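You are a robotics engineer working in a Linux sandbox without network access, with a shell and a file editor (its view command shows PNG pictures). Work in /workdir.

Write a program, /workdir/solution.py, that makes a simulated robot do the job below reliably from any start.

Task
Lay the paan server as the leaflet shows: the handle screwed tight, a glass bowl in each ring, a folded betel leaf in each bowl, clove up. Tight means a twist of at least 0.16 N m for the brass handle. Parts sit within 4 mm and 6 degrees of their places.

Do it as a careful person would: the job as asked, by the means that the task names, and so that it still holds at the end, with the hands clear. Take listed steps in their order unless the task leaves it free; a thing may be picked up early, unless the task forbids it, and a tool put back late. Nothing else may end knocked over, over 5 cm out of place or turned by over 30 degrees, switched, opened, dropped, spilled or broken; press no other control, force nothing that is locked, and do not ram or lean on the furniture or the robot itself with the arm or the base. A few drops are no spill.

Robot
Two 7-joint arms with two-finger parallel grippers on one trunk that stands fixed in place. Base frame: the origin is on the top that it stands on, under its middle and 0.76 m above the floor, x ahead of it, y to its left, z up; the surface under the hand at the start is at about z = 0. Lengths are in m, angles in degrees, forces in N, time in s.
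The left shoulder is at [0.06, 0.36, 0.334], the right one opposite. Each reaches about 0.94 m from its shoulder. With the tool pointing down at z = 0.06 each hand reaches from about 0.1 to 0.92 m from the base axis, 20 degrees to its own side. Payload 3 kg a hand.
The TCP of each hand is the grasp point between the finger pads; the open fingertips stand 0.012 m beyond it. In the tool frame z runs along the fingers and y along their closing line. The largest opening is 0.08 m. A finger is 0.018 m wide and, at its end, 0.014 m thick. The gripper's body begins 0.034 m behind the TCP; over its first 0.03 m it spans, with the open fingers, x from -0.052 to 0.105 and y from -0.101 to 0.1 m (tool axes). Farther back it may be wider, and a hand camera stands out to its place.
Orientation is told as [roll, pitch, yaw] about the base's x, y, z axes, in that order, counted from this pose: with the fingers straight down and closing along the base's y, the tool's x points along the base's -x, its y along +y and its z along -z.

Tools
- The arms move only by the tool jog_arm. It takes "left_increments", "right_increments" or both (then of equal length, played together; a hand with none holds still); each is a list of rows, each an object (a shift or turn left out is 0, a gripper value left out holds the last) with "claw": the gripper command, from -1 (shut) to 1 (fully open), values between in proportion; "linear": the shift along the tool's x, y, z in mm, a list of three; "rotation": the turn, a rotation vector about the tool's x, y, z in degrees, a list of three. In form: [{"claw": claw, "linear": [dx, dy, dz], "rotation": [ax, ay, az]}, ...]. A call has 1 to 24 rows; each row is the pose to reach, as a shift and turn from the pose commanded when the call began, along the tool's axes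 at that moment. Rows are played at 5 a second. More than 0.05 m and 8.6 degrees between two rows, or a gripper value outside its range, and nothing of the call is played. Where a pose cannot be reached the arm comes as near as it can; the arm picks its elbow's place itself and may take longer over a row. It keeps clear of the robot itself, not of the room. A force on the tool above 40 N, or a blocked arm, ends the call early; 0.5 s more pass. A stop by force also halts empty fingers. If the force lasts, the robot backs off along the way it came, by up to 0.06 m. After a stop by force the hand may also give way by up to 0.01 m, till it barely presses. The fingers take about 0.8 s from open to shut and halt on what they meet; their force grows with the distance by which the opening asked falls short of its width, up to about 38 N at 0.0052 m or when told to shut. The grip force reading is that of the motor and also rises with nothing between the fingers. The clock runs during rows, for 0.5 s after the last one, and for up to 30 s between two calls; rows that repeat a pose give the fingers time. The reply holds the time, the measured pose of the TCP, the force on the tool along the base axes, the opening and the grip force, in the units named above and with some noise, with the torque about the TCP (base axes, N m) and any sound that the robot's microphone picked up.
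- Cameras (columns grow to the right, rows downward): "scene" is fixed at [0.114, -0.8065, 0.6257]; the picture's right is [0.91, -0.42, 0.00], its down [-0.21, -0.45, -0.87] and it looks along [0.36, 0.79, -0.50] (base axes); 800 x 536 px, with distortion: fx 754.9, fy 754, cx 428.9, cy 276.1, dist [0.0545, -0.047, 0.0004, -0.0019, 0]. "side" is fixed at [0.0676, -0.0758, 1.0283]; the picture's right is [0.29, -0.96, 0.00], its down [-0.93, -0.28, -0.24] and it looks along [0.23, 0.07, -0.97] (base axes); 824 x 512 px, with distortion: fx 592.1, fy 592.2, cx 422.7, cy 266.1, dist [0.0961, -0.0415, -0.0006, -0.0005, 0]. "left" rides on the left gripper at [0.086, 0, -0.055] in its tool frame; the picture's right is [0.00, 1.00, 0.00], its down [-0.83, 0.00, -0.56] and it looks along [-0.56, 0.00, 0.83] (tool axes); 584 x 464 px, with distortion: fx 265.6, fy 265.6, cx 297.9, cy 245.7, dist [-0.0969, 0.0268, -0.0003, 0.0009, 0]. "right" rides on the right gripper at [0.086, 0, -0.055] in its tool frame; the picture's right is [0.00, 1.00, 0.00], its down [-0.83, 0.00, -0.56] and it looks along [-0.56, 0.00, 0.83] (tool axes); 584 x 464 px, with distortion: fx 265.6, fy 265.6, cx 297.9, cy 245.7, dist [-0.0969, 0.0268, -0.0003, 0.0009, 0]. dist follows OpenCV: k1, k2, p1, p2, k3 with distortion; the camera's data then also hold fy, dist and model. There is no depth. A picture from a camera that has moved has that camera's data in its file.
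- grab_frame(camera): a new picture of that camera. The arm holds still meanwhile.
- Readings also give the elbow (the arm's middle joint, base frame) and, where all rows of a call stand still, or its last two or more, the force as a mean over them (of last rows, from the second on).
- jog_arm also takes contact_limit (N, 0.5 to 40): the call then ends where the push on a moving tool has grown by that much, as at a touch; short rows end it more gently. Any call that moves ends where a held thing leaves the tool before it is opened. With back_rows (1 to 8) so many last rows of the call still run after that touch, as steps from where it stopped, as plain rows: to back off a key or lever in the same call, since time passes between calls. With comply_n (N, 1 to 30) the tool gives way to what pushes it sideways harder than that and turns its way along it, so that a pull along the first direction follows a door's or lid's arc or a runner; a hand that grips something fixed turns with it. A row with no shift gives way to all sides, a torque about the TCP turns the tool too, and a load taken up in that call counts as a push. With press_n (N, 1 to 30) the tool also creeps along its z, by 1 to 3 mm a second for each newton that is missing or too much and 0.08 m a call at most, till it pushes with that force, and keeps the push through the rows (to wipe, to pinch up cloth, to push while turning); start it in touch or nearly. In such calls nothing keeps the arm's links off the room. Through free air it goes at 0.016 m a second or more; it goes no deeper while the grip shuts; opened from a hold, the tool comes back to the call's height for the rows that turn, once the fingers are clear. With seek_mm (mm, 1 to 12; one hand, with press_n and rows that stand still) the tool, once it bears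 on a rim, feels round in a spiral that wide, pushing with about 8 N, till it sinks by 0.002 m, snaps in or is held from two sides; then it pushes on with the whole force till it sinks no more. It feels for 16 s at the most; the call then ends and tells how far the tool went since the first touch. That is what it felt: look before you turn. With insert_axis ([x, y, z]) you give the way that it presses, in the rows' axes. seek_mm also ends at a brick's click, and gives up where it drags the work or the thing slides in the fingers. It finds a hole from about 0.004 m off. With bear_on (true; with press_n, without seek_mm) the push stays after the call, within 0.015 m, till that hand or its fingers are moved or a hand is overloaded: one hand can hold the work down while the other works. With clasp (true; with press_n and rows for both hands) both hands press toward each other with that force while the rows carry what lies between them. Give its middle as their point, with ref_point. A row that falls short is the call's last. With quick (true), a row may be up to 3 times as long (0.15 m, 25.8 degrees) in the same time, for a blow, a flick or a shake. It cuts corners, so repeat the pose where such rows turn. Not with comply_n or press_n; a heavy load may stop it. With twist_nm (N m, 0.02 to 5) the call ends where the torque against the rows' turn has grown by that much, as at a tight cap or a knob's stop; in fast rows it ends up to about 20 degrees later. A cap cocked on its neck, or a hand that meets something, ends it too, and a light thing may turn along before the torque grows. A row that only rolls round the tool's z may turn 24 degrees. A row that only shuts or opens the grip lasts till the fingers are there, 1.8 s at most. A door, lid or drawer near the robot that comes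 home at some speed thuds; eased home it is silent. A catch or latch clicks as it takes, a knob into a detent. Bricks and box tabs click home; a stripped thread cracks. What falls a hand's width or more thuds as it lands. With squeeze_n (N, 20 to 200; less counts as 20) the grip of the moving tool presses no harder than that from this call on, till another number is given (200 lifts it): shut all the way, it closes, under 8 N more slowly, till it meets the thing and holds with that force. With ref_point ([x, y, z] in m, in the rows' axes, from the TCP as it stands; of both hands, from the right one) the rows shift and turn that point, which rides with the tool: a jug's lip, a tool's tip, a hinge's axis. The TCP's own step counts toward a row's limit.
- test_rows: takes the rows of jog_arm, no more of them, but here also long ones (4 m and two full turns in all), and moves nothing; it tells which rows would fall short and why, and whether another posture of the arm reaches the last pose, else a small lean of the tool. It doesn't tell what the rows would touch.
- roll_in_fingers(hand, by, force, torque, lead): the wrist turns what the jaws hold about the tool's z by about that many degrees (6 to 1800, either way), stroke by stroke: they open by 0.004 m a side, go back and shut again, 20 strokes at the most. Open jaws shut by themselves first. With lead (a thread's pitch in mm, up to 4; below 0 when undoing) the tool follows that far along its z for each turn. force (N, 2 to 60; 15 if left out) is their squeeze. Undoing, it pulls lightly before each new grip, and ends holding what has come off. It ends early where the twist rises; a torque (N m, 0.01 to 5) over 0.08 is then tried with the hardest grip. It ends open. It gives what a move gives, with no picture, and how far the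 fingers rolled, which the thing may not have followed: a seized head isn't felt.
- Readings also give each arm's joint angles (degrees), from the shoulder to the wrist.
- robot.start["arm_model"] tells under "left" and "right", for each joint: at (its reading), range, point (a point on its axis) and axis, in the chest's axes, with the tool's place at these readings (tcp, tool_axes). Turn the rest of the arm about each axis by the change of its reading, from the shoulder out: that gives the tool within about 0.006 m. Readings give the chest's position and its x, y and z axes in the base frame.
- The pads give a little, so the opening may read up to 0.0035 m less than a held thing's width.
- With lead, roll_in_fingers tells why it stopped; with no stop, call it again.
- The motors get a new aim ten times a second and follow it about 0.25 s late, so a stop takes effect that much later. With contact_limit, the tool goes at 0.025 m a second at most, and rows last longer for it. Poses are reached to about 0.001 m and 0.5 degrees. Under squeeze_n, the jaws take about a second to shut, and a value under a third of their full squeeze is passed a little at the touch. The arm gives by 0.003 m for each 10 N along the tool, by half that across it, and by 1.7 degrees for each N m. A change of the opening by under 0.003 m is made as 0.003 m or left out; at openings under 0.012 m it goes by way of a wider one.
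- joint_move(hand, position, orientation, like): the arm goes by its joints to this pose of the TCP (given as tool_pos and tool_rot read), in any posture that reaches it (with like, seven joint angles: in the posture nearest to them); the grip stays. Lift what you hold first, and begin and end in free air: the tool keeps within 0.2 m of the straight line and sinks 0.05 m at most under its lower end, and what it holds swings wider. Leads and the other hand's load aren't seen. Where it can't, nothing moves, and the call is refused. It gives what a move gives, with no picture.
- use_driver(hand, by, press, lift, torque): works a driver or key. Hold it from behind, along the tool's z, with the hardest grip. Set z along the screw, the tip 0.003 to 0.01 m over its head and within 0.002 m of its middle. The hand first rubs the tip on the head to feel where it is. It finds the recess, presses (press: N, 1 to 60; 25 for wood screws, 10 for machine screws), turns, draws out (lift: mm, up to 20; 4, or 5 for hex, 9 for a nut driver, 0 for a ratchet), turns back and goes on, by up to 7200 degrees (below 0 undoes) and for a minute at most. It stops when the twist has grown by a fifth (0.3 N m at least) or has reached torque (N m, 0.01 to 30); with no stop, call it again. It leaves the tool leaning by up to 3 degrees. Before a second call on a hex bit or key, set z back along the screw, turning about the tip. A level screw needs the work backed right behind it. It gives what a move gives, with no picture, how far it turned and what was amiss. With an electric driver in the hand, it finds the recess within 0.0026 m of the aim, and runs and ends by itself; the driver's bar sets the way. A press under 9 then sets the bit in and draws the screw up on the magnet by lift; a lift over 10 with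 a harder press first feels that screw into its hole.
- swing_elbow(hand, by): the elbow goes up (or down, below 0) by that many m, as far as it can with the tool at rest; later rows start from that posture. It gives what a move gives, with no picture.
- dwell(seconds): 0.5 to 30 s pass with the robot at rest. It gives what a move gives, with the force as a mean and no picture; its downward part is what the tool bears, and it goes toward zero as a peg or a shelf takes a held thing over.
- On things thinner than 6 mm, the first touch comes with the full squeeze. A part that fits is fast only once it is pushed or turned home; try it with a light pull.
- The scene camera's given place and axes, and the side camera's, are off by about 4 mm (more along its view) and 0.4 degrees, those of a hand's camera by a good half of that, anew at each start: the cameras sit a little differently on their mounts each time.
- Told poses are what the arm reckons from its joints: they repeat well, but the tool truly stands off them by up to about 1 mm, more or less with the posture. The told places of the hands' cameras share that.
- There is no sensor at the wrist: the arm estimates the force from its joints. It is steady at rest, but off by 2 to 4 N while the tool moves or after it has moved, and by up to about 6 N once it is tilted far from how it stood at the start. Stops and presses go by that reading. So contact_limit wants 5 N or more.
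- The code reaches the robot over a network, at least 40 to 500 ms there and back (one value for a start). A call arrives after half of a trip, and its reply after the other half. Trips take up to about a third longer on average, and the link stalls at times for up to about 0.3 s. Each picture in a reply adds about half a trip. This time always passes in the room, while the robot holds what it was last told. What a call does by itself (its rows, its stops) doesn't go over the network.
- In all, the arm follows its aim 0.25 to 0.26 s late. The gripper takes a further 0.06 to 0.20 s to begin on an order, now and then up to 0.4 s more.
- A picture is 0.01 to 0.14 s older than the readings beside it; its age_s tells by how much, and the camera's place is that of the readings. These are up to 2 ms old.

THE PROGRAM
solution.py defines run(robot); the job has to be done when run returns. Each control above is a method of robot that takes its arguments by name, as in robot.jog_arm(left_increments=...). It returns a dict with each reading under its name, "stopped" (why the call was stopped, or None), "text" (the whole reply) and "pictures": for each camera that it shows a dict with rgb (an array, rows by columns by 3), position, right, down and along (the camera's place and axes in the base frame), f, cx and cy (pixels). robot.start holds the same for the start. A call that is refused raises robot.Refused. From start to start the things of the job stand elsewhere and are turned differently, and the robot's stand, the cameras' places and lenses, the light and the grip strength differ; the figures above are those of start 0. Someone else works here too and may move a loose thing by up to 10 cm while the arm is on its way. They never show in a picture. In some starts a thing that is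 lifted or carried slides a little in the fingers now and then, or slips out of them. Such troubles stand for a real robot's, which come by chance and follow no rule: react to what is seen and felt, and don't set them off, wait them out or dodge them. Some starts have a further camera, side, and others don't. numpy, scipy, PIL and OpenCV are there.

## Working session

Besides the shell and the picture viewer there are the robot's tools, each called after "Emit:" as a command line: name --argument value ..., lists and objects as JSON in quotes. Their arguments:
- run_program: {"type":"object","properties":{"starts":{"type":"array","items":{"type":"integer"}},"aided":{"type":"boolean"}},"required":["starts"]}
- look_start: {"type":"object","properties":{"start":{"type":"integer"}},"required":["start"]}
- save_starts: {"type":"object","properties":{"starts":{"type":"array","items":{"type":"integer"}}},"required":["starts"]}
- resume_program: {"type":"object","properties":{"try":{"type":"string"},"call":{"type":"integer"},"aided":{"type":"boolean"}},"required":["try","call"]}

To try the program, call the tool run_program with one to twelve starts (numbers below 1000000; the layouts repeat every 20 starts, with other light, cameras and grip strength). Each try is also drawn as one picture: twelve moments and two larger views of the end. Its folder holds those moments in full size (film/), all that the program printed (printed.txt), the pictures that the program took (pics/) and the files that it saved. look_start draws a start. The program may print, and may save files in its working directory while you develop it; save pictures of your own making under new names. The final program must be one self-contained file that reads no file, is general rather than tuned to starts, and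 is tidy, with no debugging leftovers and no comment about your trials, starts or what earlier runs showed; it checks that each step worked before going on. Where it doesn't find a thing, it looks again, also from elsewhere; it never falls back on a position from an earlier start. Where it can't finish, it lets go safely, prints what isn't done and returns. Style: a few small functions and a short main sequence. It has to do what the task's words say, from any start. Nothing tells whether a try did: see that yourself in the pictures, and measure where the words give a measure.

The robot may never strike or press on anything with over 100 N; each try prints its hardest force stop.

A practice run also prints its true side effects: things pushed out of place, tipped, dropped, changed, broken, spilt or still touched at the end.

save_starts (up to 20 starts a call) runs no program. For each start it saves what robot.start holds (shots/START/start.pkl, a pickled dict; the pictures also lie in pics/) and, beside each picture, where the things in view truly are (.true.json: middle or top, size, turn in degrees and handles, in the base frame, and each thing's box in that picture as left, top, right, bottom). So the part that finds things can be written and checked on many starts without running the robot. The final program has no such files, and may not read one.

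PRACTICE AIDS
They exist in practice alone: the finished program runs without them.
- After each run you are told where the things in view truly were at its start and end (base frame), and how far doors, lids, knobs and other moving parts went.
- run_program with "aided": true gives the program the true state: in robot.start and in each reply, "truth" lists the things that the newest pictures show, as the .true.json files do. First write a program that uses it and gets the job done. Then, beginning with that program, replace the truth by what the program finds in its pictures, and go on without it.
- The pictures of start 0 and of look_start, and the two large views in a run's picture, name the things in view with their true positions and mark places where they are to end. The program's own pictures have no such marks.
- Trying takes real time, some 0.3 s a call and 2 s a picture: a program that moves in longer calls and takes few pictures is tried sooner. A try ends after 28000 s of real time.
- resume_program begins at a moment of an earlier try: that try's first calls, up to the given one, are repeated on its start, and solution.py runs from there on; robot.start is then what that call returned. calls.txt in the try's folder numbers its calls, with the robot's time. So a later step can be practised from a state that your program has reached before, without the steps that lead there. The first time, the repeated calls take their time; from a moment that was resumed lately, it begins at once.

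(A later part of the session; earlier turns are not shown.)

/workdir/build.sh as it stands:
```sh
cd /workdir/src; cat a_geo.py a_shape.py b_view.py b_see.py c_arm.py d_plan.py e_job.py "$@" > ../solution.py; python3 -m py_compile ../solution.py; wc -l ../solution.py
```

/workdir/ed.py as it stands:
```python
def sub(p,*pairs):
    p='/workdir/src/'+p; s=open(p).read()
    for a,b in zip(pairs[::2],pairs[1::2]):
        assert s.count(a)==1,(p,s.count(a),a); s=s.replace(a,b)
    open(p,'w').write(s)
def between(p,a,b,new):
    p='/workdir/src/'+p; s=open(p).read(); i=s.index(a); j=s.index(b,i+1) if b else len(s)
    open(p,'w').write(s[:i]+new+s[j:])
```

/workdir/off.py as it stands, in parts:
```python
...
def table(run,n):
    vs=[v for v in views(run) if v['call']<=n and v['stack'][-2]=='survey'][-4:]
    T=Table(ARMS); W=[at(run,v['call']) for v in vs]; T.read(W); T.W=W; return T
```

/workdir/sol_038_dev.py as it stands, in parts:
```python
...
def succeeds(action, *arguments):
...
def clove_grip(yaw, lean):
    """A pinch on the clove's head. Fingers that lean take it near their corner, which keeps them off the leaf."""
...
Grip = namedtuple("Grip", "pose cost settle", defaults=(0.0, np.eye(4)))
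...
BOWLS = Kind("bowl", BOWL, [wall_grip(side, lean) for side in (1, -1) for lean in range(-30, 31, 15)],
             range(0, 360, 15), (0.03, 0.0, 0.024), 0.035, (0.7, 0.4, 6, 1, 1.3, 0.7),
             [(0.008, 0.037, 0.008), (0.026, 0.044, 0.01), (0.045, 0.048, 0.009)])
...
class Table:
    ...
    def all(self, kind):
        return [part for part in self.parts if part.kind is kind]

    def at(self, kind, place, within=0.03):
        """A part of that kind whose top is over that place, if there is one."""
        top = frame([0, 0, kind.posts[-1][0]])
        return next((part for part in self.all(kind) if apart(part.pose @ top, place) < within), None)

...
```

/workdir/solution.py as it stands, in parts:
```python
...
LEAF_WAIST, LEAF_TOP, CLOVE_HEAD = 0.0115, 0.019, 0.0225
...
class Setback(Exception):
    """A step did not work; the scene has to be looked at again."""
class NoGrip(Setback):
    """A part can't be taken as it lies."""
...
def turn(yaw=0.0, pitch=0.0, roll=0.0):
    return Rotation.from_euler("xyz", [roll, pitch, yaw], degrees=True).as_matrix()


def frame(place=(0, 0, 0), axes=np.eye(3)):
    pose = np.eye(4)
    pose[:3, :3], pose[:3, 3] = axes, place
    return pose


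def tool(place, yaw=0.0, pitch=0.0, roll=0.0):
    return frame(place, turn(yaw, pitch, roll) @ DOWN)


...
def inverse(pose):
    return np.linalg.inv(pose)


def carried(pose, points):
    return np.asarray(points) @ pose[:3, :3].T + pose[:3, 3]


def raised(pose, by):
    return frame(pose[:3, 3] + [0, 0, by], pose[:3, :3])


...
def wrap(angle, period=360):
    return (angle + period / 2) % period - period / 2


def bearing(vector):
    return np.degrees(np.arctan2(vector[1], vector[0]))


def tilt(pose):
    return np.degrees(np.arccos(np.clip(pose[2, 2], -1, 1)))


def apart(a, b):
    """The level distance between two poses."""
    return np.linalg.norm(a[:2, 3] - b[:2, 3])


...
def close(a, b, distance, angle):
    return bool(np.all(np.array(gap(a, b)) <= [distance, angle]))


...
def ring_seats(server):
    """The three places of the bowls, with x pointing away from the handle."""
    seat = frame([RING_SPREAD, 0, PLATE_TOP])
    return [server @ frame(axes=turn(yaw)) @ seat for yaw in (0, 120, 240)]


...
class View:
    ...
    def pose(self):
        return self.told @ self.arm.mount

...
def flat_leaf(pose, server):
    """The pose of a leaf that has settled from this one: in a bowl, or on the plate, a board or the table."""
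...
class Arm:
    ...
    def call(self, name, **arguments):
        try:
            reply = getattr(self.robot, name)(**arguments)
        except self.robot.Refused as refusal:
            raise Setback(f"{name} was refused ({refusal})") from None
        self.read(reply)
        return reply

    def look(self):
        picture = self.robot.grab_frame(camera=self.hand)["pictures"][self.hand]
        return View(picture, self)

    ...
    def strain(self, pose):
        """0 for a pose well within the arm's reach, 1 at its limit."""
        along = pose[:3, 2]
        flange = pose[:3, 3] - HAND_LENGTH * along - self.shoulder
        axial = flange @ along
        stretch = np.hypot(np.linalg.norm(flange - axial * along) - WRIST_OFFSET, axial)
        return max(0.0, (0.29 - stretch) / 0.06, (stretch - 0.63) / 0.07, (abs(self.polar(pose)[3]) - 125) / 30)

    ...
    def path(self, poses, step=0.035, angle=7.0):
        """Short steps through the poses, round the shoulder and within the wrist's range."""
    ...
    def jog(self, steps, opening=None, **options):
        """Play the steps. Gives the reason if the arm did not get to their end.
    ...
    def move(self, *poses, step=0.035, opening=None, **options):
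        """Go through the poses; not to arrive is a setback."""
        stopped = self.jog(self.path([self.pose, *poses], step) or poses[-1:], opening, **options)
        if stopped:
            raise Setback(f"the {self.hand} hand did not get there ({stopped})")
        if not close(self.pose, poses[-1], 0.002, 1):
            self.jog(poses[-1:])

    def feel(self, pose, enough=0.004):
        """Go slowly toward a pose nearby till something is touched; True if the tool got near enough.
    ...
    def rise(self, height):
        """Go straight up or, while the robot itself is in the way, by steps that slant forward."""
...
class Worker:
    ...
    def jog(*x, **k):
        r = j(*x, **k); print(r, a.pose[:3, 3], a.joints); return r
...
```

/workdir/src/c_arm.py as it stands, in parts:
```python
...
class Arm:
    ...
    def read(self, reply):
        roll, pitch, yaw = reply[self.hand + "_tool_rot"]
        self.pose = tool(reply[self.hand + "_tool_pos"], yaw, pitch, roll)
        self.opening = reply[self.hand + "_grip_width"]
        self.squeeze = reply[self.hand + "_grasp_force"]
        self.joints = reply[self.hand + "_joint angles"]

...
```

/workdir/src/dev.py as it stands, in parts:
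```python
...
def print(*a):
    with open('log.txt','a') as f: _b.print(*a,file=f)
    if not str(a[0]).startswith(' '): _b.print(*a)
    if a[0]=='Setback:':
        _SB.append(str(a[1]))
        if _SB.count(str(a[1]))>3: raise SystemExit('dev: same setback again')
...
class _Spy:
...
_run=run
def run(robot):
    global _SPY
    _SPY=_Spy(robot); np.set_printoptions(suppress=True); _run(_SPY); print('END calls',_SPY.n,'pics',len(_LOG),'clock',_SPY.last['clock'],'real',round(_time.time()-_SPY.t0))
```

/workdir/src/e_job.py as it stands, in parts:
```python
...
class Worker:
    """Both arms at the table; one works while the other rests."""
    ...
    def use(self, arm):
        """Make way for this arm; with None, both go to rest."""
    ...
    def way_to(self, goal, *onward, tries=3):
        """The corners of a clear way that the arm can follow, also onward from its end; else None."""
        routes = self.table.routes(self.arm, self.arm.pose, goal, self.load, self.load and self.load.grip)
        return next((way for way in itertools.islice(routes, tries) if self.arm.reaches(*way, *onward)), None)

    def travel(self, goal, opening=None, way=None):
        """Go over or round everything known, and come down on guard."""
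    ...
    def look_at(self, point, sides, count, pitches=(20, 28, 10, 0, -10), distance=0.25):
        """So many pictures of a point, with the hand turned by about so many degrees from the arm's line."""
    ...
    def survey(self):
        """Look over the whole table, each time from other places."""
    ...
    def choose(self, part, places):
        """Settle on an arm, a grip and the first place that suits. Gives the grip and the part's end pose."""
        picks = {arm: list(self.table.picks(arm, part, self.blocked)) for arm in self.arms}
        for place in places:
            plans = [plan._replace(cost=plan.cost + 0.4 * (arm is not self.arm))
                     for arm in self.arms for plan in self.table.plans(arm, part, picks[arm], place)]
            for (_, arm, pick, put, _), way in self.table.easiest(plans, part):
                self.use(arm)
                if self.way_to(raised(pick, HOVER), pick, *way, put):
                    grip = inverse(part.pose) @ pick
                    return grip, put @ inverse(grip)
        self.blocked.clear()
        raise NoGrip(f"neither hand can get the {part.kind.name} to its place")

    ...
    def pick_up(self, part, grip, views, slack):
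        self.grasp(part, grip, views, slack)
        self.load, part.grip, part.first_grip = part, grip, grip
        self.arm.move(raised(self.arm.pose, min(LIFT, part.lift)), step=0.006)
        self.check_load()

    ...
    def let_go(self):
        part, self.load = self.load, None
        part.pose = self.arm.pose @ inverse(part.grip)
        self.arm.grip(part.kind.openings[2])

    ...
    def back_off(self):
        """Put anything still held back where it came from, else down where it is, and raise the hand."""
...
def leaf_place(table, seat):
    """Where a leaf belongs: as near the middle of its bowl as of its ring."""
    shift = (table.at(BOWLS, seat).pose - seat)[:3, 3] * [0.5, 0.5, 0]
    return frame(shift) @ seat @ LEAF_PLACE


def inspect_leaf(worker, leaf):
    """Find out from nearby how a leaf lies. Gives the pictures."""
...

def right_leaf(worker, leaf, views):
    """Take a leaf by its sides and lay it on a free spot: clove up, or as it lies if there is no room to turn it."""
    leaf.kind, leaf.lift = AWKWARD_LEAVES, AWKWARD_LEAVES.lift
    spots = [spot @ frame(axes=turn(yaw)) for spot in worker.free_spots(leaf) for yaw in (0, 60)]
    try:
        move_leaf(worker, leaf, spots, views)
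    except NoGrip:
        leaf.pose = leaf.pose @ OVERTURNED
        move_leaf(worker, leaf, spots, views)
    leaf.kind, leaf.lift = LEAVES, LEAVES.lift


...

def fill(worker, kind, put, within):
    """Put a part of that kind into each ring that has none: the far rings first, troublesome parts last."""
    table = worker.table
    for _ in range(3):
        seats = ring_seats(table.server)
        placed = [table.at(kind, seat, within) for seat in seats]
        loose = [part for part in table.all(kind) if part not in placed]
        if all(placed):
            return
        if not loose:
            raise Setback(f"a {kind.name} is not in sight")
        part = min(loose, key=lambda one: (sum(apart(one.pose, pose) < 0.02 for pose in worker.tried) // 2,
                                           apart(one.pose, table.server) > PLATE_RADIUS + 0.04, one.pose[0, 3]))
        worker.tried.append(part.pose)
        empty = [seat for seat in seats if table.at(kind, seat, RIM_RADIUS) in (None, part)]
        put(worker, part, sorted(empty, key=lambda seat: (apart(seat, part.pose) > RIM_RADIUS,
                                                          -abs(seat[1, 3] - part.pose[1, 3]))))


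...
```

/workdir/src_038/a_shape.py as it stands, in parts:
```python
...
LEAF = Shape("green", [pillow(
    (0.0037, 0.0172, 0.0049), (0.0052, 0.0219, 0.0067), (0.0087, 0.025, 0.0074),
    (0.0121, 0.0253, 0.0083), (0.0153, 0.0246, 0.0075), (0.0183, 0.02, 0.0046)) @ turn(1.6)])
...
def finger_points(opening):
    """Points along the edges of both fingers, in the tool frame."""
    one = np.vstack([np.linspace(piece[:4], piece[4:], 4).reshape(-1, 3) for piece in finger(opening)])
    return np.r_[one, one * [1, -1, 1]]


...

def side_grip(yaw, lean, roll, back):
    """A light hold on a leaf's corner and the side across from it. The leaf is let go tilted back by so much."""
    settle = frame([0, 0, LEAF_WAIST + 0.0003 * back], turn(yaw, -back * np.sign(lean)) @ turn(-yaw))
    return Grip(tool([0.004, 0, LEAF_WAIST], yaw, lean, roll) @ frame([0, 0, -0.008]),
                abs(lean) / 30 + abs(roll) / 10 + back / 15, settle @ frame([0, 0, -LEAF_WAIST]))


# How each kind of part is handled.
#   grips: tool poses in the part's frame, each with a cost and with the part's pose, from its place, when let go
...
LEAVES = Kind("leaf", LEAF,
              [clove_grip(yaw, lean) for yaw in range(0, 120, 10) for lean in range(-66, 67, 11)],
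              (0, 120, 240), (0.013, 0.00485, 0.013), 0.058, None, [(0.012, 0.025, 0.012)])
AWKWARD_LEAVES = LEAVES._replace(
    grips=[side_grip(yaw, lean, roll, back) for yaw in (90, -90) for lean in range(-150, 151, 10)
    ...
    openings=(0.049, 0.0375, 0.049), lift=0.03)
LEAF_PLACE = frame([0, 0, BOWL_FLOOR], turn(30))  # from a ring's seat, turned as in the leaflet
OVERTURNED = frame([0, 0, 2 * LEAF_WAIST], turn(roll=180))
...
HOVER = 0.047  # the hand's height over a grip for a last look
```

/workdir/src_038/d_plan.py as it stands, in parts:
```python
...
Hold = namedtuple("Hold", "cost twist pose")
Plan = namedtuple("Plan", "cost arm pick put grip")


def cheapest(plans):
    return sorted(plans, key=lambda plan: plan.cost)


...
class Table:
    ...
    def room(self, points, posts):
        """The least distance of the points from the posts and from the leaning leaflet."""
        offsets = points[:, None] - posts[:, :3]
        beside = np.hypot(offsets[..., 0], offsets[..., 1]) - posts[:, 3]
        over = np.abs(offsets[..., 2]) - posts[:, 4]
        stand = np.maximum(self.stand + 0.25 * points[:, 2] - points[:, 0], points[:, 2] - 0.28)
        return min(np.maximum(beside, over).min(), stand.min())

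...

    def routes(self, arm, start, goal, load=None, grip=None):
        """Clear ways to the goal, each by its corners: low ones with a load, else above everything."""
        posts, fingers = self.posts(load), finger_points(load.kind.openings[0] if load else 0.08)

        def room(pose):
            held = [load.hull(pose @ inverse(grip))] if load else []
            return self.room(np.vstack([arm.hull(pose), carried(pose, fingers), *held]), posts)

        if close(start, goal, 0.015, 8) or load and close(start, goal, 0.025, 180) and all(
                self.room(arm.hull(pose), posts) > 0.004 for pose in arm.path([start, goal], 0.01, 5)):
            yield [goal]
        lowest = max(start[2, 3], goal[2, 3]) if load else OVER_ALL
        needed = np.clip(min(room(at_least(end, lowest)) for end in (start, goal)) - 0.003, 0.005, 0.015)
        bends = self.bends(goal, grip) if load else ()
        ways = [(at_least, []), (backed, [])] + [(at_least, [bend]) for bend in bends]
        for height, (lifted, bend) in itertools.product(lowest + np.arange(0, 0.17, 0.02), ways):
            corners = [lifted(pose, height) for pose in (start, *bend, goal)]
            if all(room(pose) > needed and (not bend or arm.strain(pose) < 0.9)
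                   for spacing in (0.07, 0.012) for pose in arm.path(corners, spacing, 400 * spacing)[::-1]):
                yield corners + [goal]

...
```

```bash
cd /workdir && rm -rf src_042 && cp -r src src_042 && python3 - <<'E'
from ed import *
between('a_shape.py','def side_grip','# How each kind','')
between('a_shape.py','AWKWARD_LEAVES =','LEAF_PLACE =','')
sub('d_plan.py','''Plan = namedtuple("Plan", "cost arm pick put grip")
''','''Plan = namedtuple("Plan", "cost arm pick put grip")
Stroke = namedtuple("Stroke", "cost arm start end")
''','''    def routes(self,''','''    def shoves(self, leaf):
        """Strokes, each with a cost, that roll a leaf off its clove or else bring it to more room."""
        posts, middle = self.posts(leaf), carried(leaf.pose, [0, 0, LEAF_WAIST])
        for heading in bearing(-leaf.pose[:, 2]) + np.arange(-180, 180, 15):
            ahead, off = turn(heading)[:, 0], abs(wrap(heading - bearing(-leaf.pose[:, 2])))
            here, midway, there = (self.room(np.array([middle + far * ahead]), posts) for far in (0, 0.02, 0.04))
            if tilt(leaf.pose) > 50 and off < 20 and min(midway, there) > min(here, 0.022):
                yield off / 10, 0.055 * ahead + [0, 0, 0.02]
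            elif here < min(midway + 0.002, there, 0.08):
                yield 12 - 150 * (there - here), 0.04 * ahead

    def strokes(self, arm, leaf):
        """The ways in which an arm's shut fingers can go down beside a leaf and make such a stroke."""
        posts, body = self.posts(leaf), carried(leaf.pose, LEAF.pieces[0])
        for cost, stroke in self.shoves(leaf):
            ahead = turn(bearing(stroke))[:, 0]
            for yaw, lean, depth in itertools.product((0, 90, 180, 270), (0, 20, -20, 40, -40), (0.022, 0.01)):
                start = tool([*body.mean(0)[:2], 0], bearing(stroke) + yaw, lean) @ frame([0, 0, -0.012])
                start = raised(start, max(body[:, 2].max() - depth, 0.011) + abs(lean) / 7000)
                tips = carried(start, finger_points(0))
                overlap = (tips[tips[:, 2] < body[:, 2].max() + 0.012] @ ahead).max() - (body @ ahead).min()
                start = frame(-(overlap + 0.004) * ahead) @ start
                end = frame(stroke) @ start
                more = self.cost(arm, [start, frame(stroke / 2) @ start, end, raised(start, HOVER)], 0, posts)
                if more < np.inf:
                    yield Stroke(cost + more + abs(lean) / 20 + (depth < 0.02), arm, start, end)

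    def routes(self,''')
between('e_job.py','def right_leaf','def fill(','''def shove_leaf(worker, leaf):
    """Stroke a leaf with the shut fingers, so that its clove comes within reach."""
    strokes = [stroke._replace(cost=stroke.cost + 0.4 * (arm is not worker.arm))
               for arm in worker.arms for stroke in worker.table.strokes(arm, leaf)
               if not any(close(stroke.start, pose, 0.01, 25) for pose in worker.blocked)]
    for _, arm, start, end in cheapest(strokes)[:40]:
        worker.use(arm)
        if worker.way_to(raised(start, HOVER), start, end):
            worker.travel(raised(start, HOVER), 0)
            worker.blocked.append(start)
            if not arm.feel(start):
                raise Setback("the fingers met something beside the leaf")
            arm.jog(arm.path([start, end], 0.004), contact_limit=6)
            leaf.pose = frame((arm.pose - start)[:3, 3] * [0.8, 0.8, 0]) @ leaf.pose
            return arm.move(raised(arm.pose, HOVER), step=0.01)
    raise NoGrip("no finger gets beside the leaf")


def lay_leaf(worker, leaf, seats):
    """Carry a leaf by its clove into an empty bowl; one whose clove is out of reach is shoved first."""
    for _ in range(6):
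        views = inspect_leaf(worker, leaf)
        try:
            return move_leaf(worker, leaf, [leaf_place(worker.table, seat) for seat in seats], views)
        except NoGrip:
            shove_leaf(worker, leaf)
    raise Setback("a leaf does not come to lie clove up")


''')
sub('e_job.py','''        self.blocked.clear()
        raise NoGrip''','''        if part.kind is not LEAVES:
            self.blocked.clear()
        raise NoGrip''')
E
cat > src/x8.py <<'E'

# ---- dev only: drop a leaf at random places and recover it, again and again
def _truth(p):
    c=[t for t in _SPY.truth or [] if t['name']=='folded betel leaf']
    t=min(c,key=lambda t:np.linalg.norm(np.array(t['centre'][:2])-p[:2]),default=None)
    return t and (np.round(np.array(t['centre'])*1000).astype(int).tolist(),t['tilt'])
_ml=move_leaf;_C={'n':0}
def move_leaf(worker,leaf,places,views):
    grip,place=worker.choose(leaf,places)
    if _C['n']>=_DROPS or leaf.lift<0.01: return _ml(worker,leaf,places,views)
    _C['n']+=1
    a=worker.arm;rg=np.random.default_rng(_SEED+_C['n']+int(worker.table.server[1,3]*100+50))
    print('UP after',_C.get('s',0),'shoves');_C['s']=0
    worker.pick_up(leaf,grip,views,(5,5,4,8,8,8) if tilt(leaf.pose)>1 else (5,5,0,0,0,8))
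    for _ in range(200):
        r=rg.uniform(*_RANGE);ang=rg.uniform(0,360);P=worker.table.server[:3,3]+turn(ang)@[r,0,0.08]
        if not(0.16<P[0]<0.46) or worker.table.room(np.array([P*[1,1,0]+[0,0,0.045]]),np.array([q for q in worker.table.posts(leaf) if np.hypot(*(q[:2]-worker.table.server[:2,3]))>0.1]))<0.045: continue
        if min(np.hypot(*(P[:2]-s[:2,3])) for s in ring_seats(worker.table.server))<0.062: continue
        G=tool(P+[0,0,0.032],bearing(P-a.shoulder)-45*a.side+rg.uniform(-40,40),rg.uniform(-12,12),rg.uniform(-12,12))
        if a.strain(G)<0.6 and (way:=worker.way_to(G)): break
    worker.travel(G,None,way);a.grip(0.02);a.call('dwell',seconds=1);worker.load=None
    a.rise(0.25);v=a.look();v2=worker.look_at(P*[1,1,0],(0,40,-40),1,distance=0.3)
    t=_truth(P);print('DROP',_C['n'],np.round(P*1000).astype(int),'->',t,'r %.3f'%np.hypot(*(np.array(t[0][:2])/1000-worker.table.server[:2,3])))
    leaf.pose=flat_leaf(frame(np.array(t[0])/1000-[0,0,0.0125]),worker.table.server)
    return lay_leaf(worker,leaf,[p@inverse(LEAF_PLACE) for p in places])
_sh=shove_leaf
def shove_leaf(worker,leaf):
    _C['s']=_C.get('s',0)+1;m=carried(leaf.pose,[0,0,LEAF_WAIST]);t=_truth(m);fl=bearing(-leaf.pose[:,2])
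    _sh(worker,leaf);s=worker.blocked[-1];a=worker.arm
    print('SHOVE',_SPY.n,t,'flip %.0f'%fl,'head %.0f'%bearing(a.pose[:,3]-s[:,3]),'len %.3f'%apart(a.pose,s),'rise %.3f'%((a.pose-s)[2,3]-HOVER),'z %.3f'%s[2,3],a.hand[0],np.round(_SPY.last[a.hand+'_tool_rot']))
_wi=Worker.__init__
def _w(s,r): _wi(s,r); s.tight=True
Worker.__init__=_w
_DROPS,_SEED,_RANGE=8,0,(0.13,0.24)
E
grep -n "clove" runs/039_start9/log.txt | head -2; grep -n "clove" runs/039_start3/log.txt | head -3;  sh build.sh dev.py x8.py; grep -n "AWKWARD\|side_grip\|right_leaf" solution.py; sed -n 135,160p runs/039_start9/calls.txt | tr '\n' ';'
```

```text
59: clove 151 True yaw 55.0 leaf [ 241 -145    8] t0.0 err [ 1.1 -0.3  0.5] T0 y0.0 f0.97
82: clove 202 False yaw 84.1 leaf [220  36  39] t142.3 err [ 1.5 -1.5  2.5] T140 y3.0 f0.77
59: clove 152 True yaw 49.5 leaf [ 210 -125    8] t0.0 err [-1.4 -0.1  0.5] T0 y-0.5 f0.97
85: clove 208 False yaw 102.7 leaf [180  22  22] t136.7 err [-1.  -1.4  2.8] T140 y1.4 f0.61
98: clove 239 False yaw 103.3 leaf [180  22  22] t134.1 err [-0.9 -1.6  3.3] T140 y1.7 f0.82
1526 ../solution.py
135 347.3 s jog_arm;136 347.7 s grab_frame;137 348.4 s test_rows;138 352.9 s jog_arm;139 353.3 s grab_frame;140 354.2 s test_rows;141 359.8 s jog_arm;142 361.6 s joint_move;143 362.2 s test_rows;144 367.9 s jog_arm;145 369.7 s jog_arm;146 371.8 s jog_arm;147 372.2 s grab_frame;148 372.9 s test_rows;149 377.4 s jog_arm;150 379.4 s jog_arm;151 379.8 s grab_frame;152 382.9 s test_rows;153 383.4 s test_rows;154 385.1 s jog_arm;155 389.8 s jog_arm;156 390.2 s grab_frame;157 391.9 s jog_arm;158 394.6 s jog_arm;159 395.9 s jog_arm;160 397.5 s dwell;
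```

Emit:
resume_program --try "039_start9" --call 151 --aided true

```text
start 9: the program crashed; ended at 1595 s after 638 calls; force stops 0; side effects: none; picture: runs/043_start9/film.png
truly, at the start (base frame, m): paan server middle [0.305, 0.055, 0.016], turned -90.0 degrees; glass serving bowl middle [0.237, 0.25, 0.035], turned -90.0 degrees; folded betel leaf middle [0.242, -0.148, 0.02], turned -65.0 degrees; glass serving bowl middle [0.355, 0.25, 0.035], turned -50.0 degrees; folded betel leaf middle [0.319, -0.133, 0.02], turned -18.0 degrees; glass serving bowl middle [0.473, 0.25, 0.035], turned -10.0 degrees; folded betel leaf middle [0.411, -0.147, 0.02], turned 147.0 degrees; brass handle middle [0.47, -0.138, 0.071], turned -90.0 degrees; lid middle [0.6, -0.38, 0.093], turned -102.0 degrees; steel cup of rock sugar middle [0.47, -0.255, 0.02], turned -90.0 degrees; leaflet middle [0.643, 0.02, 0.133], turned -90.0 degrees; steel cup of cardamom pods middle [0.415, -0.335, 0.02], turned -90.0 degrees; steel cup of fennel seeds middle [0.38, -0.25, 0.02], turned -90.0 degrees; honey jar middle [0.6, -0.38, 0.048], turned -102.0 degrees; glass bowl middle [0.693, 0.301, 0.027], turned -6.0 degrees; folded betel leaf piece middle [0.689, 0.301, 0.011], its own corners [[0.68, 0.289, 0.011], [0.679, 0.29, 0.014], [0.702, 0.312, 0.017], [0.705, 0.311, 0.016]], 52% lying open
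truly, at the end (base frame, m): paan server middle [0.305, 0.055, 0.016], turned -90.0 degrees; glass serving bowl middle [0.272, -0.002, 0.043], turned -137.0 degrees; folded betel leaf middle [0.27, 0.102, 0.033], turned -91.0 degrees; glass serving bowl middle [0.368, 0.053, 0.043], turned -63.0 degrees; folded betel leaf middle [0.269, 0.0, 0.033], turned 150.0 degrees; glass serving bowl middle [0.272, 0.108, 0.043], turned 3.0 degrees; folded betel leaf middle [0.406, -0.214, 0.012], turned 168.0 degrees; brass handle middle [0.305, 0.055, 0.082], turned -59.0 degrees; steel cup of fennel seeds middle [0.379, -0.251, 0.02], turned -89.0 degrees; steel cup of rock sugar middle [0.47, -0.255, 0.02], turned -90.0 degrees; steel cup of cardamom pods middle [0.415, -0.335, 0.02], turned -90.0 degrees; leaf board middle [0.355, -0.138, 0.01], turned -90.0 degrees; lid middle [0.6, -0.38, 0.093], turned -102.0 degrees; honey jar middle [0.6, -0.38, 0.048], turned -102.0 degrees; leaflet middle [0.643, 0.02, 0.133], turned -90.0 degrees; side plate middle [0.31, -0.535, 0.01], turned -90.0 degrees
UP after 0 shoves
DROP 1 [445 -83  80] -> ([411, -147, 20], 0) r 0.227
Setback: no finger gets beside the leaf
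UP after 2 shoves
DROP 2 [251 256  80] -> ([195, 384, 12], 0) r 0.348
UP after 0 shoves
DROP 3 [424 -59  80] -> ([379, -109, 20], 0) r 0.178
UP after 0 shoves
DROP 4 [202 153  80] -> ([272, 178, 18], 25) r 0.129
UP after 0 shoves
DROP 5 [441  45  80] -> ([471, 119, 12], 0) r 0.179
UP after 0 shoves
Setback: the leaf is not where it was expected
UP after 0 shoves
DROP 7 [ 411 -147   80] -> ([396, -204, 15], 86) r 0.273
UP after 0 shoves
Setback: the fingers met something beside the leaf
Setback: the leaf is not in the fingers
Setback: no finger gets beside the leaf
Setback: no finger gets beside the leaf
Setback: no finger gets beside the leaf
dev: same setback again
```

```bash
cd /workdir && grep -v "test:\|find_bowls\|seat_bowls\|check_server\|pick_up\|grasp . 1\| grip \|dwelt" runs/043_start9/log.txt | cut -c1-190 | head -80
```

```text
 fit 18 calibrate l 5 m0.66 server [306  54   0] t0.1 err [ 1.  -0.9  0.3] T0
 fit 36 calibrate r 5 m0.68 server [305  53  -1] t0.1 err [-0.1 -1.8 -0.6] T0
 survey 36 7.4s stand 0.550 cups 3 [('h', 305, 52, 20, 1), ('l', 241, -146, 8, 0), ('l', 316, -134, 8, 0), ('l', 416, -151, 8, 0), ('b', 368, 52, 17, 0), ('b', 273, -3, 18, 0), ('b', 273, 10
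 clove 54 True yaw 55.1 leaf [ 241 -145    8] t0.0 err [ 1.  -0.3  0.5] T0 y0.1 f0.97
UP after 0 shoves
 fit 59 grasp l 3 m0.98 leaf [ 241 -145    8] t0.0 err [ 0.8 -0.3  0.5] T0 y0.0
 green 65 1559.0 0.92 leaf [ 241 -145   39] t0.2 err [ 0.7 -0.2  1. ] T0 y0.0
DROP 1 [445 -83  80] -> ([411, -147, 20], 0) r 0.227
 clove 83 True yaw 26.7 leaf [ 416 -150    8] t0.0 err [ 2.  -0.5  0.5] T0 y-0.3 f0.97
Setback: no finger gets beside the leaf
 survey 99 6.5s stand 0.550 cups 3 [('h', 306, 53, 20, 0), ('l', 534, -25, 8, 0), ('l', 316, -134, 8, 0), ('l', 416, -151, 8, 0), ('b', 368, 52, 16, 0), ('b', 273, -3, 17, 0), ('b', 273, 107
 clove 113 True yaw 102.1 leaf [ 316 -133    8] t0.0 err [ 0.4 -1.7  0.5] T0 y0.1 f0.97
UP after 2 shoves
 fit 118 grasp r 3 m1.00 leaf [ 315 -133    8] t0.0 err [ 0.3 -1.7  0.5] T0 y0.2
 green 136 1759.0 0.84 leaf [ 315 -134   38] t0.4 err [-0.2 -2.3  0.6] T0 y0.1
DROP 2 [251 256  80] -> ([195, 384, 12], 0) r 0.348
 clove 159 True yaw 84.7 leaf [200 384   0] t0.0 err [ 1.1 -2.1  0.5] T0 y2.7 f0.75
UP after 0 shoves
 fit 164 grasp r 3 m0.86 leaf [200 384   0] t0.0 err [ 1.2 -1.9  0.5] T0 y1.9
 green 176 3759.0 0.89 leaf [200 383  30] t0.3 err [ 2.3 -0.3  0.7] T0 y1.7
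DROP 3 [424 -59  80] -> ([379, -109, 20], 0) r 0.178
 clove 196 True yaw 94.3 leaf [ 380 -114    8] t0.0 err [ 0.2 -1.1  0.5] T0 y0.3 f0.98
UP after 0 shoves
 fit 201 grasp r 3 m0.97 leaf [ 380 -114    8] t0.0 err [ 0.2 -1.1  0.5] T0 y0.4
 green 207 1497.0 0.89 leaf [ 379 -114   38] t0.1 err [ 0.1 -2.1  0.3] T0 y0.4
DROP 4 [202 153  80] -> ([272, 178, 18], 25) r 0.129
 clove 227 True yaw 24.7 leaf [271 175   5] t28.0 err [-0.2 -0.5  0.3] T25 y-1.3 f0.69
UP after 0 shoves
 fit 232 grasp r 3 m0.77 leaf [271 175   6] t29.3 err [-0.5 -0.4  0.4] T25 y-0.4
 green 241 104.0 0.88 leaf [271 176  35] t29.2 err [0.7 0.2 0.5] T25 y0.5
DROP 5 [441  45  80] -> ([471, 119, 12], 0) r 0.179
 clove 260 True yaw 33.6 leaf [471 121   0] t0.0 err [ 0.6 -2.   0.5] T0 y0.6 f0.97
UP after 0 shoves
 fit 265 grasp r 3 m0.65 leaf [471 121   0] t0.0 err [-21.4  67.    0.5] T0 y-17.4
Setback: the leaf is not where it was expected
 survey 283 6.5s stand 0.550 cups 3 [('h', 305, 53, 20, 1), ('l', 416, -150, 8, 0), ('l', 539, -21, 4, 22), ('l', 492, 54, 0, 0), ('b', 368, 52, 17, 0), ('b', 273, -3, 18, 0), ('b', 273, 107
 clove 297 True yaw 26.9 leaf [ 416 -150    8] t0.0 err [ 2.  -0.4  0.5] T0 y-0.1 f0.97
UP after 0 shoves
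 fit 307 grasp r 3 m0.91 leaf [ 416 -150    8] t0.0 err [ 1.7 -0.5  0.5] T0 y0.1
 green 319 793.0 0.91 leaf [ 415 -150   38] t0.2 err [-0.4 -1.1  0.7] T0 y0.9
DROP 7 [ 411 -147   80] -> ([396, -204, 15], 86) r 0.273
 fit 353 inspect_leaf r 6 m0.65 leaf [ 406 -218   18] t86.0 err [ 2.4 -3.3  1.8] T86 y3.4
 clove 353 True yaw 42.3 leaf [ 406 -218   18] t86.0 err [ 2.4 -3.3  1.8] T86 y3.4 f0.62
UP after 0 shoves
 fit 359 grasp r 7 m0.65 leaf [ 406 -218   18] t86.4 err [ 2.4 -3.1  1.9] T86 y3.6
   stop 361 stopped in row 8 (right hand): the force on the to rows 8 from [0.3945, -0.1867, 0.052] [-0.7, -0.2, -1.7] to [0.3955, -0.186, 0.026] [1.7, 0.3, 0.0] 0.013 0.1
   stop 362 stopped in row 2 (right hand): the force on the to rows 2 from [0.3955, -0.186, 0.026] [1.7, 0.3, 0.0] to [0.3954, -0.1858, 0.0261] [1.5, 0.7, -1.2] 0.013 0.1
   stop 363 stopped in row 2 (right hand): the force on the to rows 2 from [0.3954, -0.1858, 0.0261] [1.5, 0.7, -1.2] to [0.3951, -0.1865, 0.026] [2.2, 1.2, 0.4] 0.013 0.1
Setback: the fingers met something beside the leaf
 survey 382 9.1s stand 0.550 cups 3 [('h', 305, 53, 20, 0), ('l', 539, -21, 3, 22), ('l', 492, 55, 0, 0), ('l', 407, -220, 17, 87), ('b', 273, -3, 17, 0), ('b', 273, 107, 18, 0), ('b', 368, 
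 fit 412 inspect_leaf l 6 m0.72 leaf [ 408 -217   17] t84.1 err [ 2.9 -2.6  1.7] T86 y2.7
 clove 412 True yaw 48.9 leaf [ 408 -217   17] t84.1 err [ 2.9 -2.6  1.7] T86 y2.7 f0.64
 fit 422 grasp r 7 m0.65 leaf [ 407 -217   18] t82.9 err [ 2.4 -1.8  2.2] T86 y-0.8
 green 473 1043.0 0.12 leaf [ 406 -216   48] t82.5 err [-6.8  8.8 35.8] T0 y25.8
Setback: the leaf is not in the fingers
 survey 491 6.9s stand 0.550 cups 3 [('h', 306, 53, 19, 0), ('l', 534, -25, 8, 0), ('l', 412, -217, 0, 0), ('l', 492, 54, 0, 0), ('b', 273, -3, 17, 0), ('b', 368, 52, 16, 0), ('b', 273, 107,
 clove 505 True yaw 48.1 leaf [ 412 -215    0] t0.0 err [ 2.6 -0.6  0.5] T0 y0.1 f0.98
Setback: no finger gets beside the leaf
 survey 524 7.0s stand 0.550 cups 3 [('h', 305, 53, 19, 0), ('l', 412, -217, 0, 0), ('l', 538, -21, 3, 22), ('l', 492, 55, 0, 0), ('b', 368, 52, 17, 0), ('b', 273, -3, 17, 0), ('b', 272, 107
 clove 538 True yaw 50.4 leaf [491  54   0] t0.0 err [-0.7 -0.2  0.5] T0 y-0.6 f0.97
 fit 548 grasp l 3 m0.84 leaf [491  54   0] t0.0 err [-0.4 -0.   0.5] T0 y-0.2
 green 557 112.0 0.61 leaf [492  54  30] t0.3 err [ 0.8  0.4 -0.5] T0 y-0.3
 green 561 2314.0 0.95 leaf [272  -2  80] t0.1 err [-0.2 -0.2  0.5] T0 y-0.0
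 clove 574 True yaw 42.2 leaf [539 -19   7] t28.6 err [2.  0.5 1.2] T30 y3.2 f0.93
 fit 583 grasp r 3 m0.82 leaf [539 -20   5] t28.7 err [ 2.  -0.3 -0.5] T30 y2.3
   stop 588 stopped in row 3 (right hand): the held thing left rows 5 from [0.5291, -0.0312, 0.0321] [-1.2, -4.3, -1.1] to [0.5294, -0.0307, 0.0445] [-0.1, -1.8, -0.9] 0.0049 1.7
 green 590 1821.0 0.91 leaf [539 -21  35] t28.6 err [ 3.   0.2 -0.5] T29 y0.5
 green 594 2633.0 0.94 leaf [273 107  80] t0.2 err [ 2.5 -0.6 -1.3] T0 y0.7
 clove 606 True yaw 48.9 leaf [ 412 -216    0] t0.0 err [ 1.7 -1.1  0.5] T0 y0.9 f0.98
Setback: no finger gets beside the leaf
 survey 624 8.1s stand 0.550 cups 3 [('h', 305, 54, 20, 0), ('l', 412, -217, 0, 0), ('l', 274, -4, 22, 0), ('l', 271, 105, 22, 0), ('b', 368, 52, 17, 0), ('b', 273, -3, 18, 0), ('b', 273, 10
 clove 638 True yaw 47.3 leaf [ 412 -216    0] t0.0 err [ 2.3 -0.7  0.5] T0 y-0.7 f0.97
Setback: no finger gets beside the leaf
```

View /workdir/runs/043_start9/film.png

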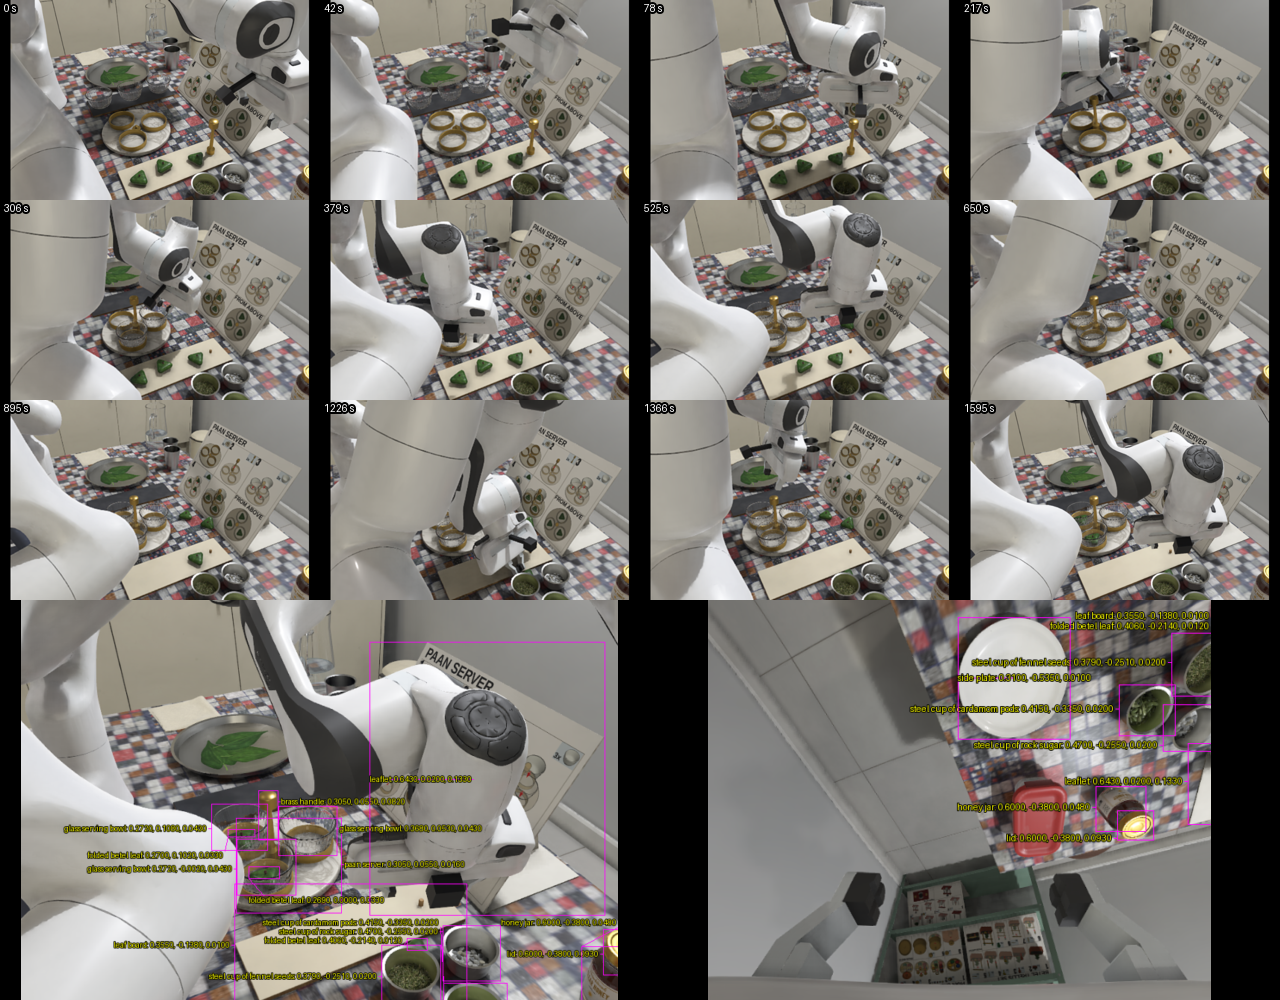

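```bash
cd /workdir && python3 - <<'E'
s=open('src/x8.py').read()
s=s.replace("_DROPS,_SEED,_RANGE=8,0,(0.13,0.24)","_DROPS,_SEED,_RANGE=0,0,(0.13,0.24)")
s+='''
def run(robot):
    global _SPY
    _SPY=_Spy(robot); np.set_printoptions(suppress=True)
    w=Worker(_SPY);w.survey()
    for _ in range(3):
        bad=[p for p in w.table.all(LEAVES) if tilt(p.pose)>10 or apart(p.pose,w.table.server)<0.15 and not w.table.at(BOWLS,p.pose)]
        if not bad: break
        seats=[s for s in ring_seats(w.table.server) if not w.table.at(LEAVES,s)]
        if succeeds(lay_leaf,w,min(bad,key=lambda p:apart(p.pose,w.table.server)),seats): print('laid');break
        w.back_off();w.survey()
'''
open('src/x9.py','w').write(s)
E
sh build.sh dev.py x9.py; grep "clove" runs/039_start5/log.txt | head -3
```

```text
1537 ../solution.py
 clove 149 True yaw 75.0 leaf [265 -61   8] t0.0 err [-0.1  0.1  0.5] T0 y-0.0 f0.97
 clove 201 False yaw 81.5 leaf [210  40  21] t135.4 err [-1.   0.9  1.6] T140 y5.5 f0.84
 clove 233 False yaw 81.8 leaf [210  40  23] t137.0 err [-1.3  1.   4. ] T140 y5.8 f0.77
```

Emit:
resume_program --try "039_start3" --call 208 --aided true

```text
start 3: the program ran to its end; ended at 1041 s after 317 calls; force stops 0; side effects: none; picture: runs/044_start3/film.png
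truly, at the start (base frame, m): paan server middle [0.305, 0.105, 0.016], turned -90.0 degrees; glass serving bowl middle [0.237, 0.3, 0.035], turned -90.0 degrees; folded betel leaf middle [0.214, -0.122, 0.02], turned 50.0 degrees; glass serving bowl middle [0.355, 0.3, 0.035], turned -50.0 degrees; folded betel leaf middle [0.322, -0.044, 0.02], turned 79.0 degrees; glass serving bowl middle [0.473, 0.3, 0.035], turned -10.0 degrees; folded betel leaf middle [0.507, -0.023, 0.016], turned -8.0 degrees; brass handle middle [0.47, -0.088, 0.071], turned -90.0 degrees; lid middle [0.6, -0.33, 0.093], turned -102.0 degrees; leaflet middle [0.648, 0.041, 0.133], turned -92.0 degrees; honey jar middle [0.6, -0.33, 0.048], turned -102.0 degrees; steel cup of rock sugar middle [0.47, -0.205, 0.02], turned -90.0 degrees; steel cup of cardamom pods middle [0.415, -0.285, 0.02], turned -90.0 degrees; steel cup of fennel seeds middle [0.38, -0.2, 0.02], turned -90.0 degrees; glass bowl middle [0.64, 0.348, 0.027], turned 20.0 degrees; folded betel leaf piece middle [0.635, 0.347, 0.011], its own corners [[0.633, 0.332, 0.011], [0.632, 0.333, 0.014], [0.643, 0.362, 0.017], [0.646, 0.363, 0.016]], 52% lying open
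truly, at the end (base frame, m): paan server middle [0.305, 0.105, 0.016], turned -90.0 degrees; glass serving bowl middle [0.274, 0.05, 0.043], turned -157.0 degrees; folded betel leaf middle [0.165, 0.037, 0.013], turned 89.0 degrees; glass serving bowl middle [0.367, 0.104, 0.043], turned -65.0 degrees; folded betel leaf middle [0.322, -0.044, 0.02], turned 79.0 degrees; glass serving bowl middle [0.273, 0.158, 0.043], turned 5.0 degrees; folded betel leaf middle [0.507, -0.023, 0.016], turned -7.0 degrees; brass handle middle [0.305, 0.105, 0.082], turned -60.0 degrees; leaflet middle [0.648, 0.041, 0.133], turned -92.0 degrees; side plate middle [0.31, -0.485, 0.01], turned -90.0 degrees; bowl board middle [0.355, 0.3, 0.004], turned -90.0 degrees; lid middle [0.56, -0.5, 0.059], turned -12.0 degrees; leaf board middle [0.355, -0.088, 0.01], turned -90.0 degrees; glass bowl middle [0.64, 0.348, 0.027], turned 20.0 degrees; food box middle [0.56, -0.5, 0.03], turned -12.0 degrees; folded betel leaf piece middle [0.635, 0.347, 0.011], its own corners [[0.633, 0.332, 0.011], [0.632, 0.333, 0.014], [0.643, 0.362, 0.017], [0.646, 0.363, 0.016]], 52% lying open
SHOVE 49 ([180, 35, 13], 140) flip -86 head -86 len 0.055 rise 0.020 z 0.037 r [   0.   -0. -176.]
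Setback: the fingers met something beside the leaf
SHOVE 99 ([180, 28, 13], 140) flip -86 head -72 len 0.056 rise 0.020 z 0.035 r [  -0.   -0. -161.]
SHOVE 118 ([183, 20, 13], 140) flip 65 head 123 len 0.041 rise 0.000 z 0.025 l [   0.   20. -145.]
SHOVE 137 ([165, 40, 13], 140) flip -77 head -77 len 0.056 rise 0.020 z 0.035 r [  -0.    0. -167.]
SHOVE 153 ([167, 30, 13], 140) flip -75 head -60 len 0.056 rise 0.020 z 0.037 r [   0.    0. -150.]
SHOVE 169 ([170, 26, 13], 140) flip 74 head 89 len 0.055 rise 0.020 z 0.023 r [ -0.   0. 178.]
SHOVE 185 ([172, 37, 13], 140) flip -86 head -67 len 0.014 rise 0.005 z 0.040 r [-0. 20. 19.]
Setback: a leaf does not come to lie clove up
SHOVE 217 ([172, 36, 13], 140) flip -88 head 137 len 0.029 rise -0.000 z 0.037 l [   0.   -0. -133.]
SHOVE 235 ([172, 37, 13], 140) flip -87 head 137 len 0.027 rise 0.000 z 0.036 r [-0.  0. 49.]
SHOVE 250 ([171, 38, 13], 140) flip -85 head 171 len 0.036 rise -0.000 z 0.039 r [  0.  20. 170.]
SHOVE 265 ([167, 35, 13], 140) flip -83 head 126 len 0.029 rise -0.000 z 0.036 r [   0.    0. -143.]
SHOVE 281 ([165, 39, 13], 140) flip -82 head 113 len 0.040 rise 0.000 z 0.037 r [  -0.    0. -157.]
SHOVE 297 ([165, 37, 13], 140) flip -84 head 155 len 0.030 rise 0.000 z 0.039 r [ -0.  20. 156.]
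Setback: a leaf does not come to lie clove up
```

```bash
cd /workdir && cat > src/x10.py <<'E'

# ---- dev only: overturn a leaf in the open and try strokes on it
def _truth(p):
    c=[t for t in _SPY.truth or [] if t['name']=='folded betel leaf']
    t=min(c,key=lambda t:np.linalg.norm(np.array(t['centre'][:2])-p[:2]),default=None)
    return t and (np.round(np.array(t['centre'])*1000).astype(int).tolist(),t['tilt'])
def _over(yaw,lean,h):
    g=clove_grip(yaw,lean)
    return Grip(g.pose,100*h,frame([0,0,0.036+h],turn(yaw,-125*np.sign(lean))@turn(-yaw)))
FLIP=LEAVES._replace(grips=[_over(y,l,h) for y in range(0,120,20) for l in (-66,-55,-44,44,55,66) for h in (0,0.015,0.03)],lift=0.06)
def look(w,leaf):
    leaf.kind=LEAVES
    v=w.look_at(leaf.pose[:3,3]*[1,1,0],(40,-50,0),1,distance=0.25);t=_truth(leaf.pose[:3,3])
    leaf.pose=flat_leaf(frame(np.array(t[0])/1000-[0,0,0.0125]),w.table.server)
    v=inspect_leaf(w,leaf)
    return v,_truth(leaf.pose[:3,3])
def stroke(w,leaf,opening,tip,way,yaws,lean=0):
    a=w.arm;body=carried(leaf.pose,LEAF.pieces[0]);head=bearing(-leaf.pose[:,2]);ahead=turn(head)[:,0];mid=carried(leaf.pose,[0,0,LEAF_WAIST])
    opts=[]
    for yaw in yaws:
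        s=tool([*mid[:2],body[:,2].max()-tip],head+yaw,lean*(1 if yaw==0 else -1))@frame([0,0,-0.012])
        tips=carried(s,finger_points(opening));over=(tips[tips[:,2]<body[:,2].max()+0.012]@ahead).max()-(body@ahead).min()
        s=frame(-(over+0.003)*ahead)@s
        P=[frame(f*ahead+[0,0,u])@s for f,u in way]
        opts.append((a.strain(s),s,P))
    _,s,P=min(opts,key=lambda o:o[0])
    w.travel(raised(s,HOVER),opening);a.grip(opening);a.feel(s)
    r=a.jog(a.path([s,*P],0.004))
    a.move(raised(a.pose,HOVER),step=0.01)
    return head,body[:,2].max()
def run(robot):
    global _SPY
    _SPY=_Spy(robot); np.set_printoptions(suppress=True)
    w=Worker(_SPY);w.survey()
    leaf=min(w.table.all(LEAVES),key=lambda p:-p.pose[1,3]);w.use(w.arms[0])
    spot=frame([0.36,w.table.server[1,3]+0.21,0.008])
    for name,kw in VARIANTS:
        try:
            v,t=look(w,leaf)
            for _ in range(3):
                if t[1]>100: break
                leaf.kind=FLIP;leaf.lift=0.06
                grip,place=w.choose(leaf,[spot]);a=w.arm
                w.pick_up(leaf,grip,v,(5,5,0,0,0,8));w.travel(raised(place,0.03)@grip);a.move(place@grip,step=0.01);w.let_go()
                a.move(a.pose@frame([0,0,-0.03]));a.move(raised(a.pose,0.08));leaf.pose=spot
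                v,t=look(w,leaf)
            head,top=stroke(w,leaf,**kw);t0=t
            leaf.pose=frame(0.02*turn(head)[:,0])@leaf.pose
            v=w.look_at(leaf.pose[:3,3]*[1,1,0],(40,-50,0),1,distance=0.25);t=_truth(leaf.pose[:3,3])
            d=turn(-head)@(np.array(t[0])-t0[0])
            print(name,t0,'top %.3f'%top,'->',t[1],'moved',np.round(d[:2]))
        except Setback as e:
            print('sb',name,e);w.back_off()
VARIANTS=[('fork12 rise',dict(opening=0.012,tip=0.022,way=[(0.012,0.002),(0.035,0.012),(0.06,0.016)],yaws=(0,180)))]*3+\
 [('fork18 rise',dict(opening=0.018,tip=0.024,way=[(0.015,0.002),(0.04,0.012),(0.065,0.014)],yaws=(0,180)))]*3+\
 [('shut level',dict(opening=0.0,tip=0.018,way=[(0.06,0.0)],yaws=(0,180)))]*2+\
 [('shut rise',dict(opening=0.0,tip=0.022,way=[(0.005,0.0),(0.025,0.012),(0.06,0.014)],yaws=(0,180)))]*2+\
 [('fork12 level',dict(opening=0.012,tip=0.018,way=[(0.065,0.0)],yaws=(0,180)))]*2
E
sh build.sh dev.py x10.py
```

```text
1550 ../solution.py
```

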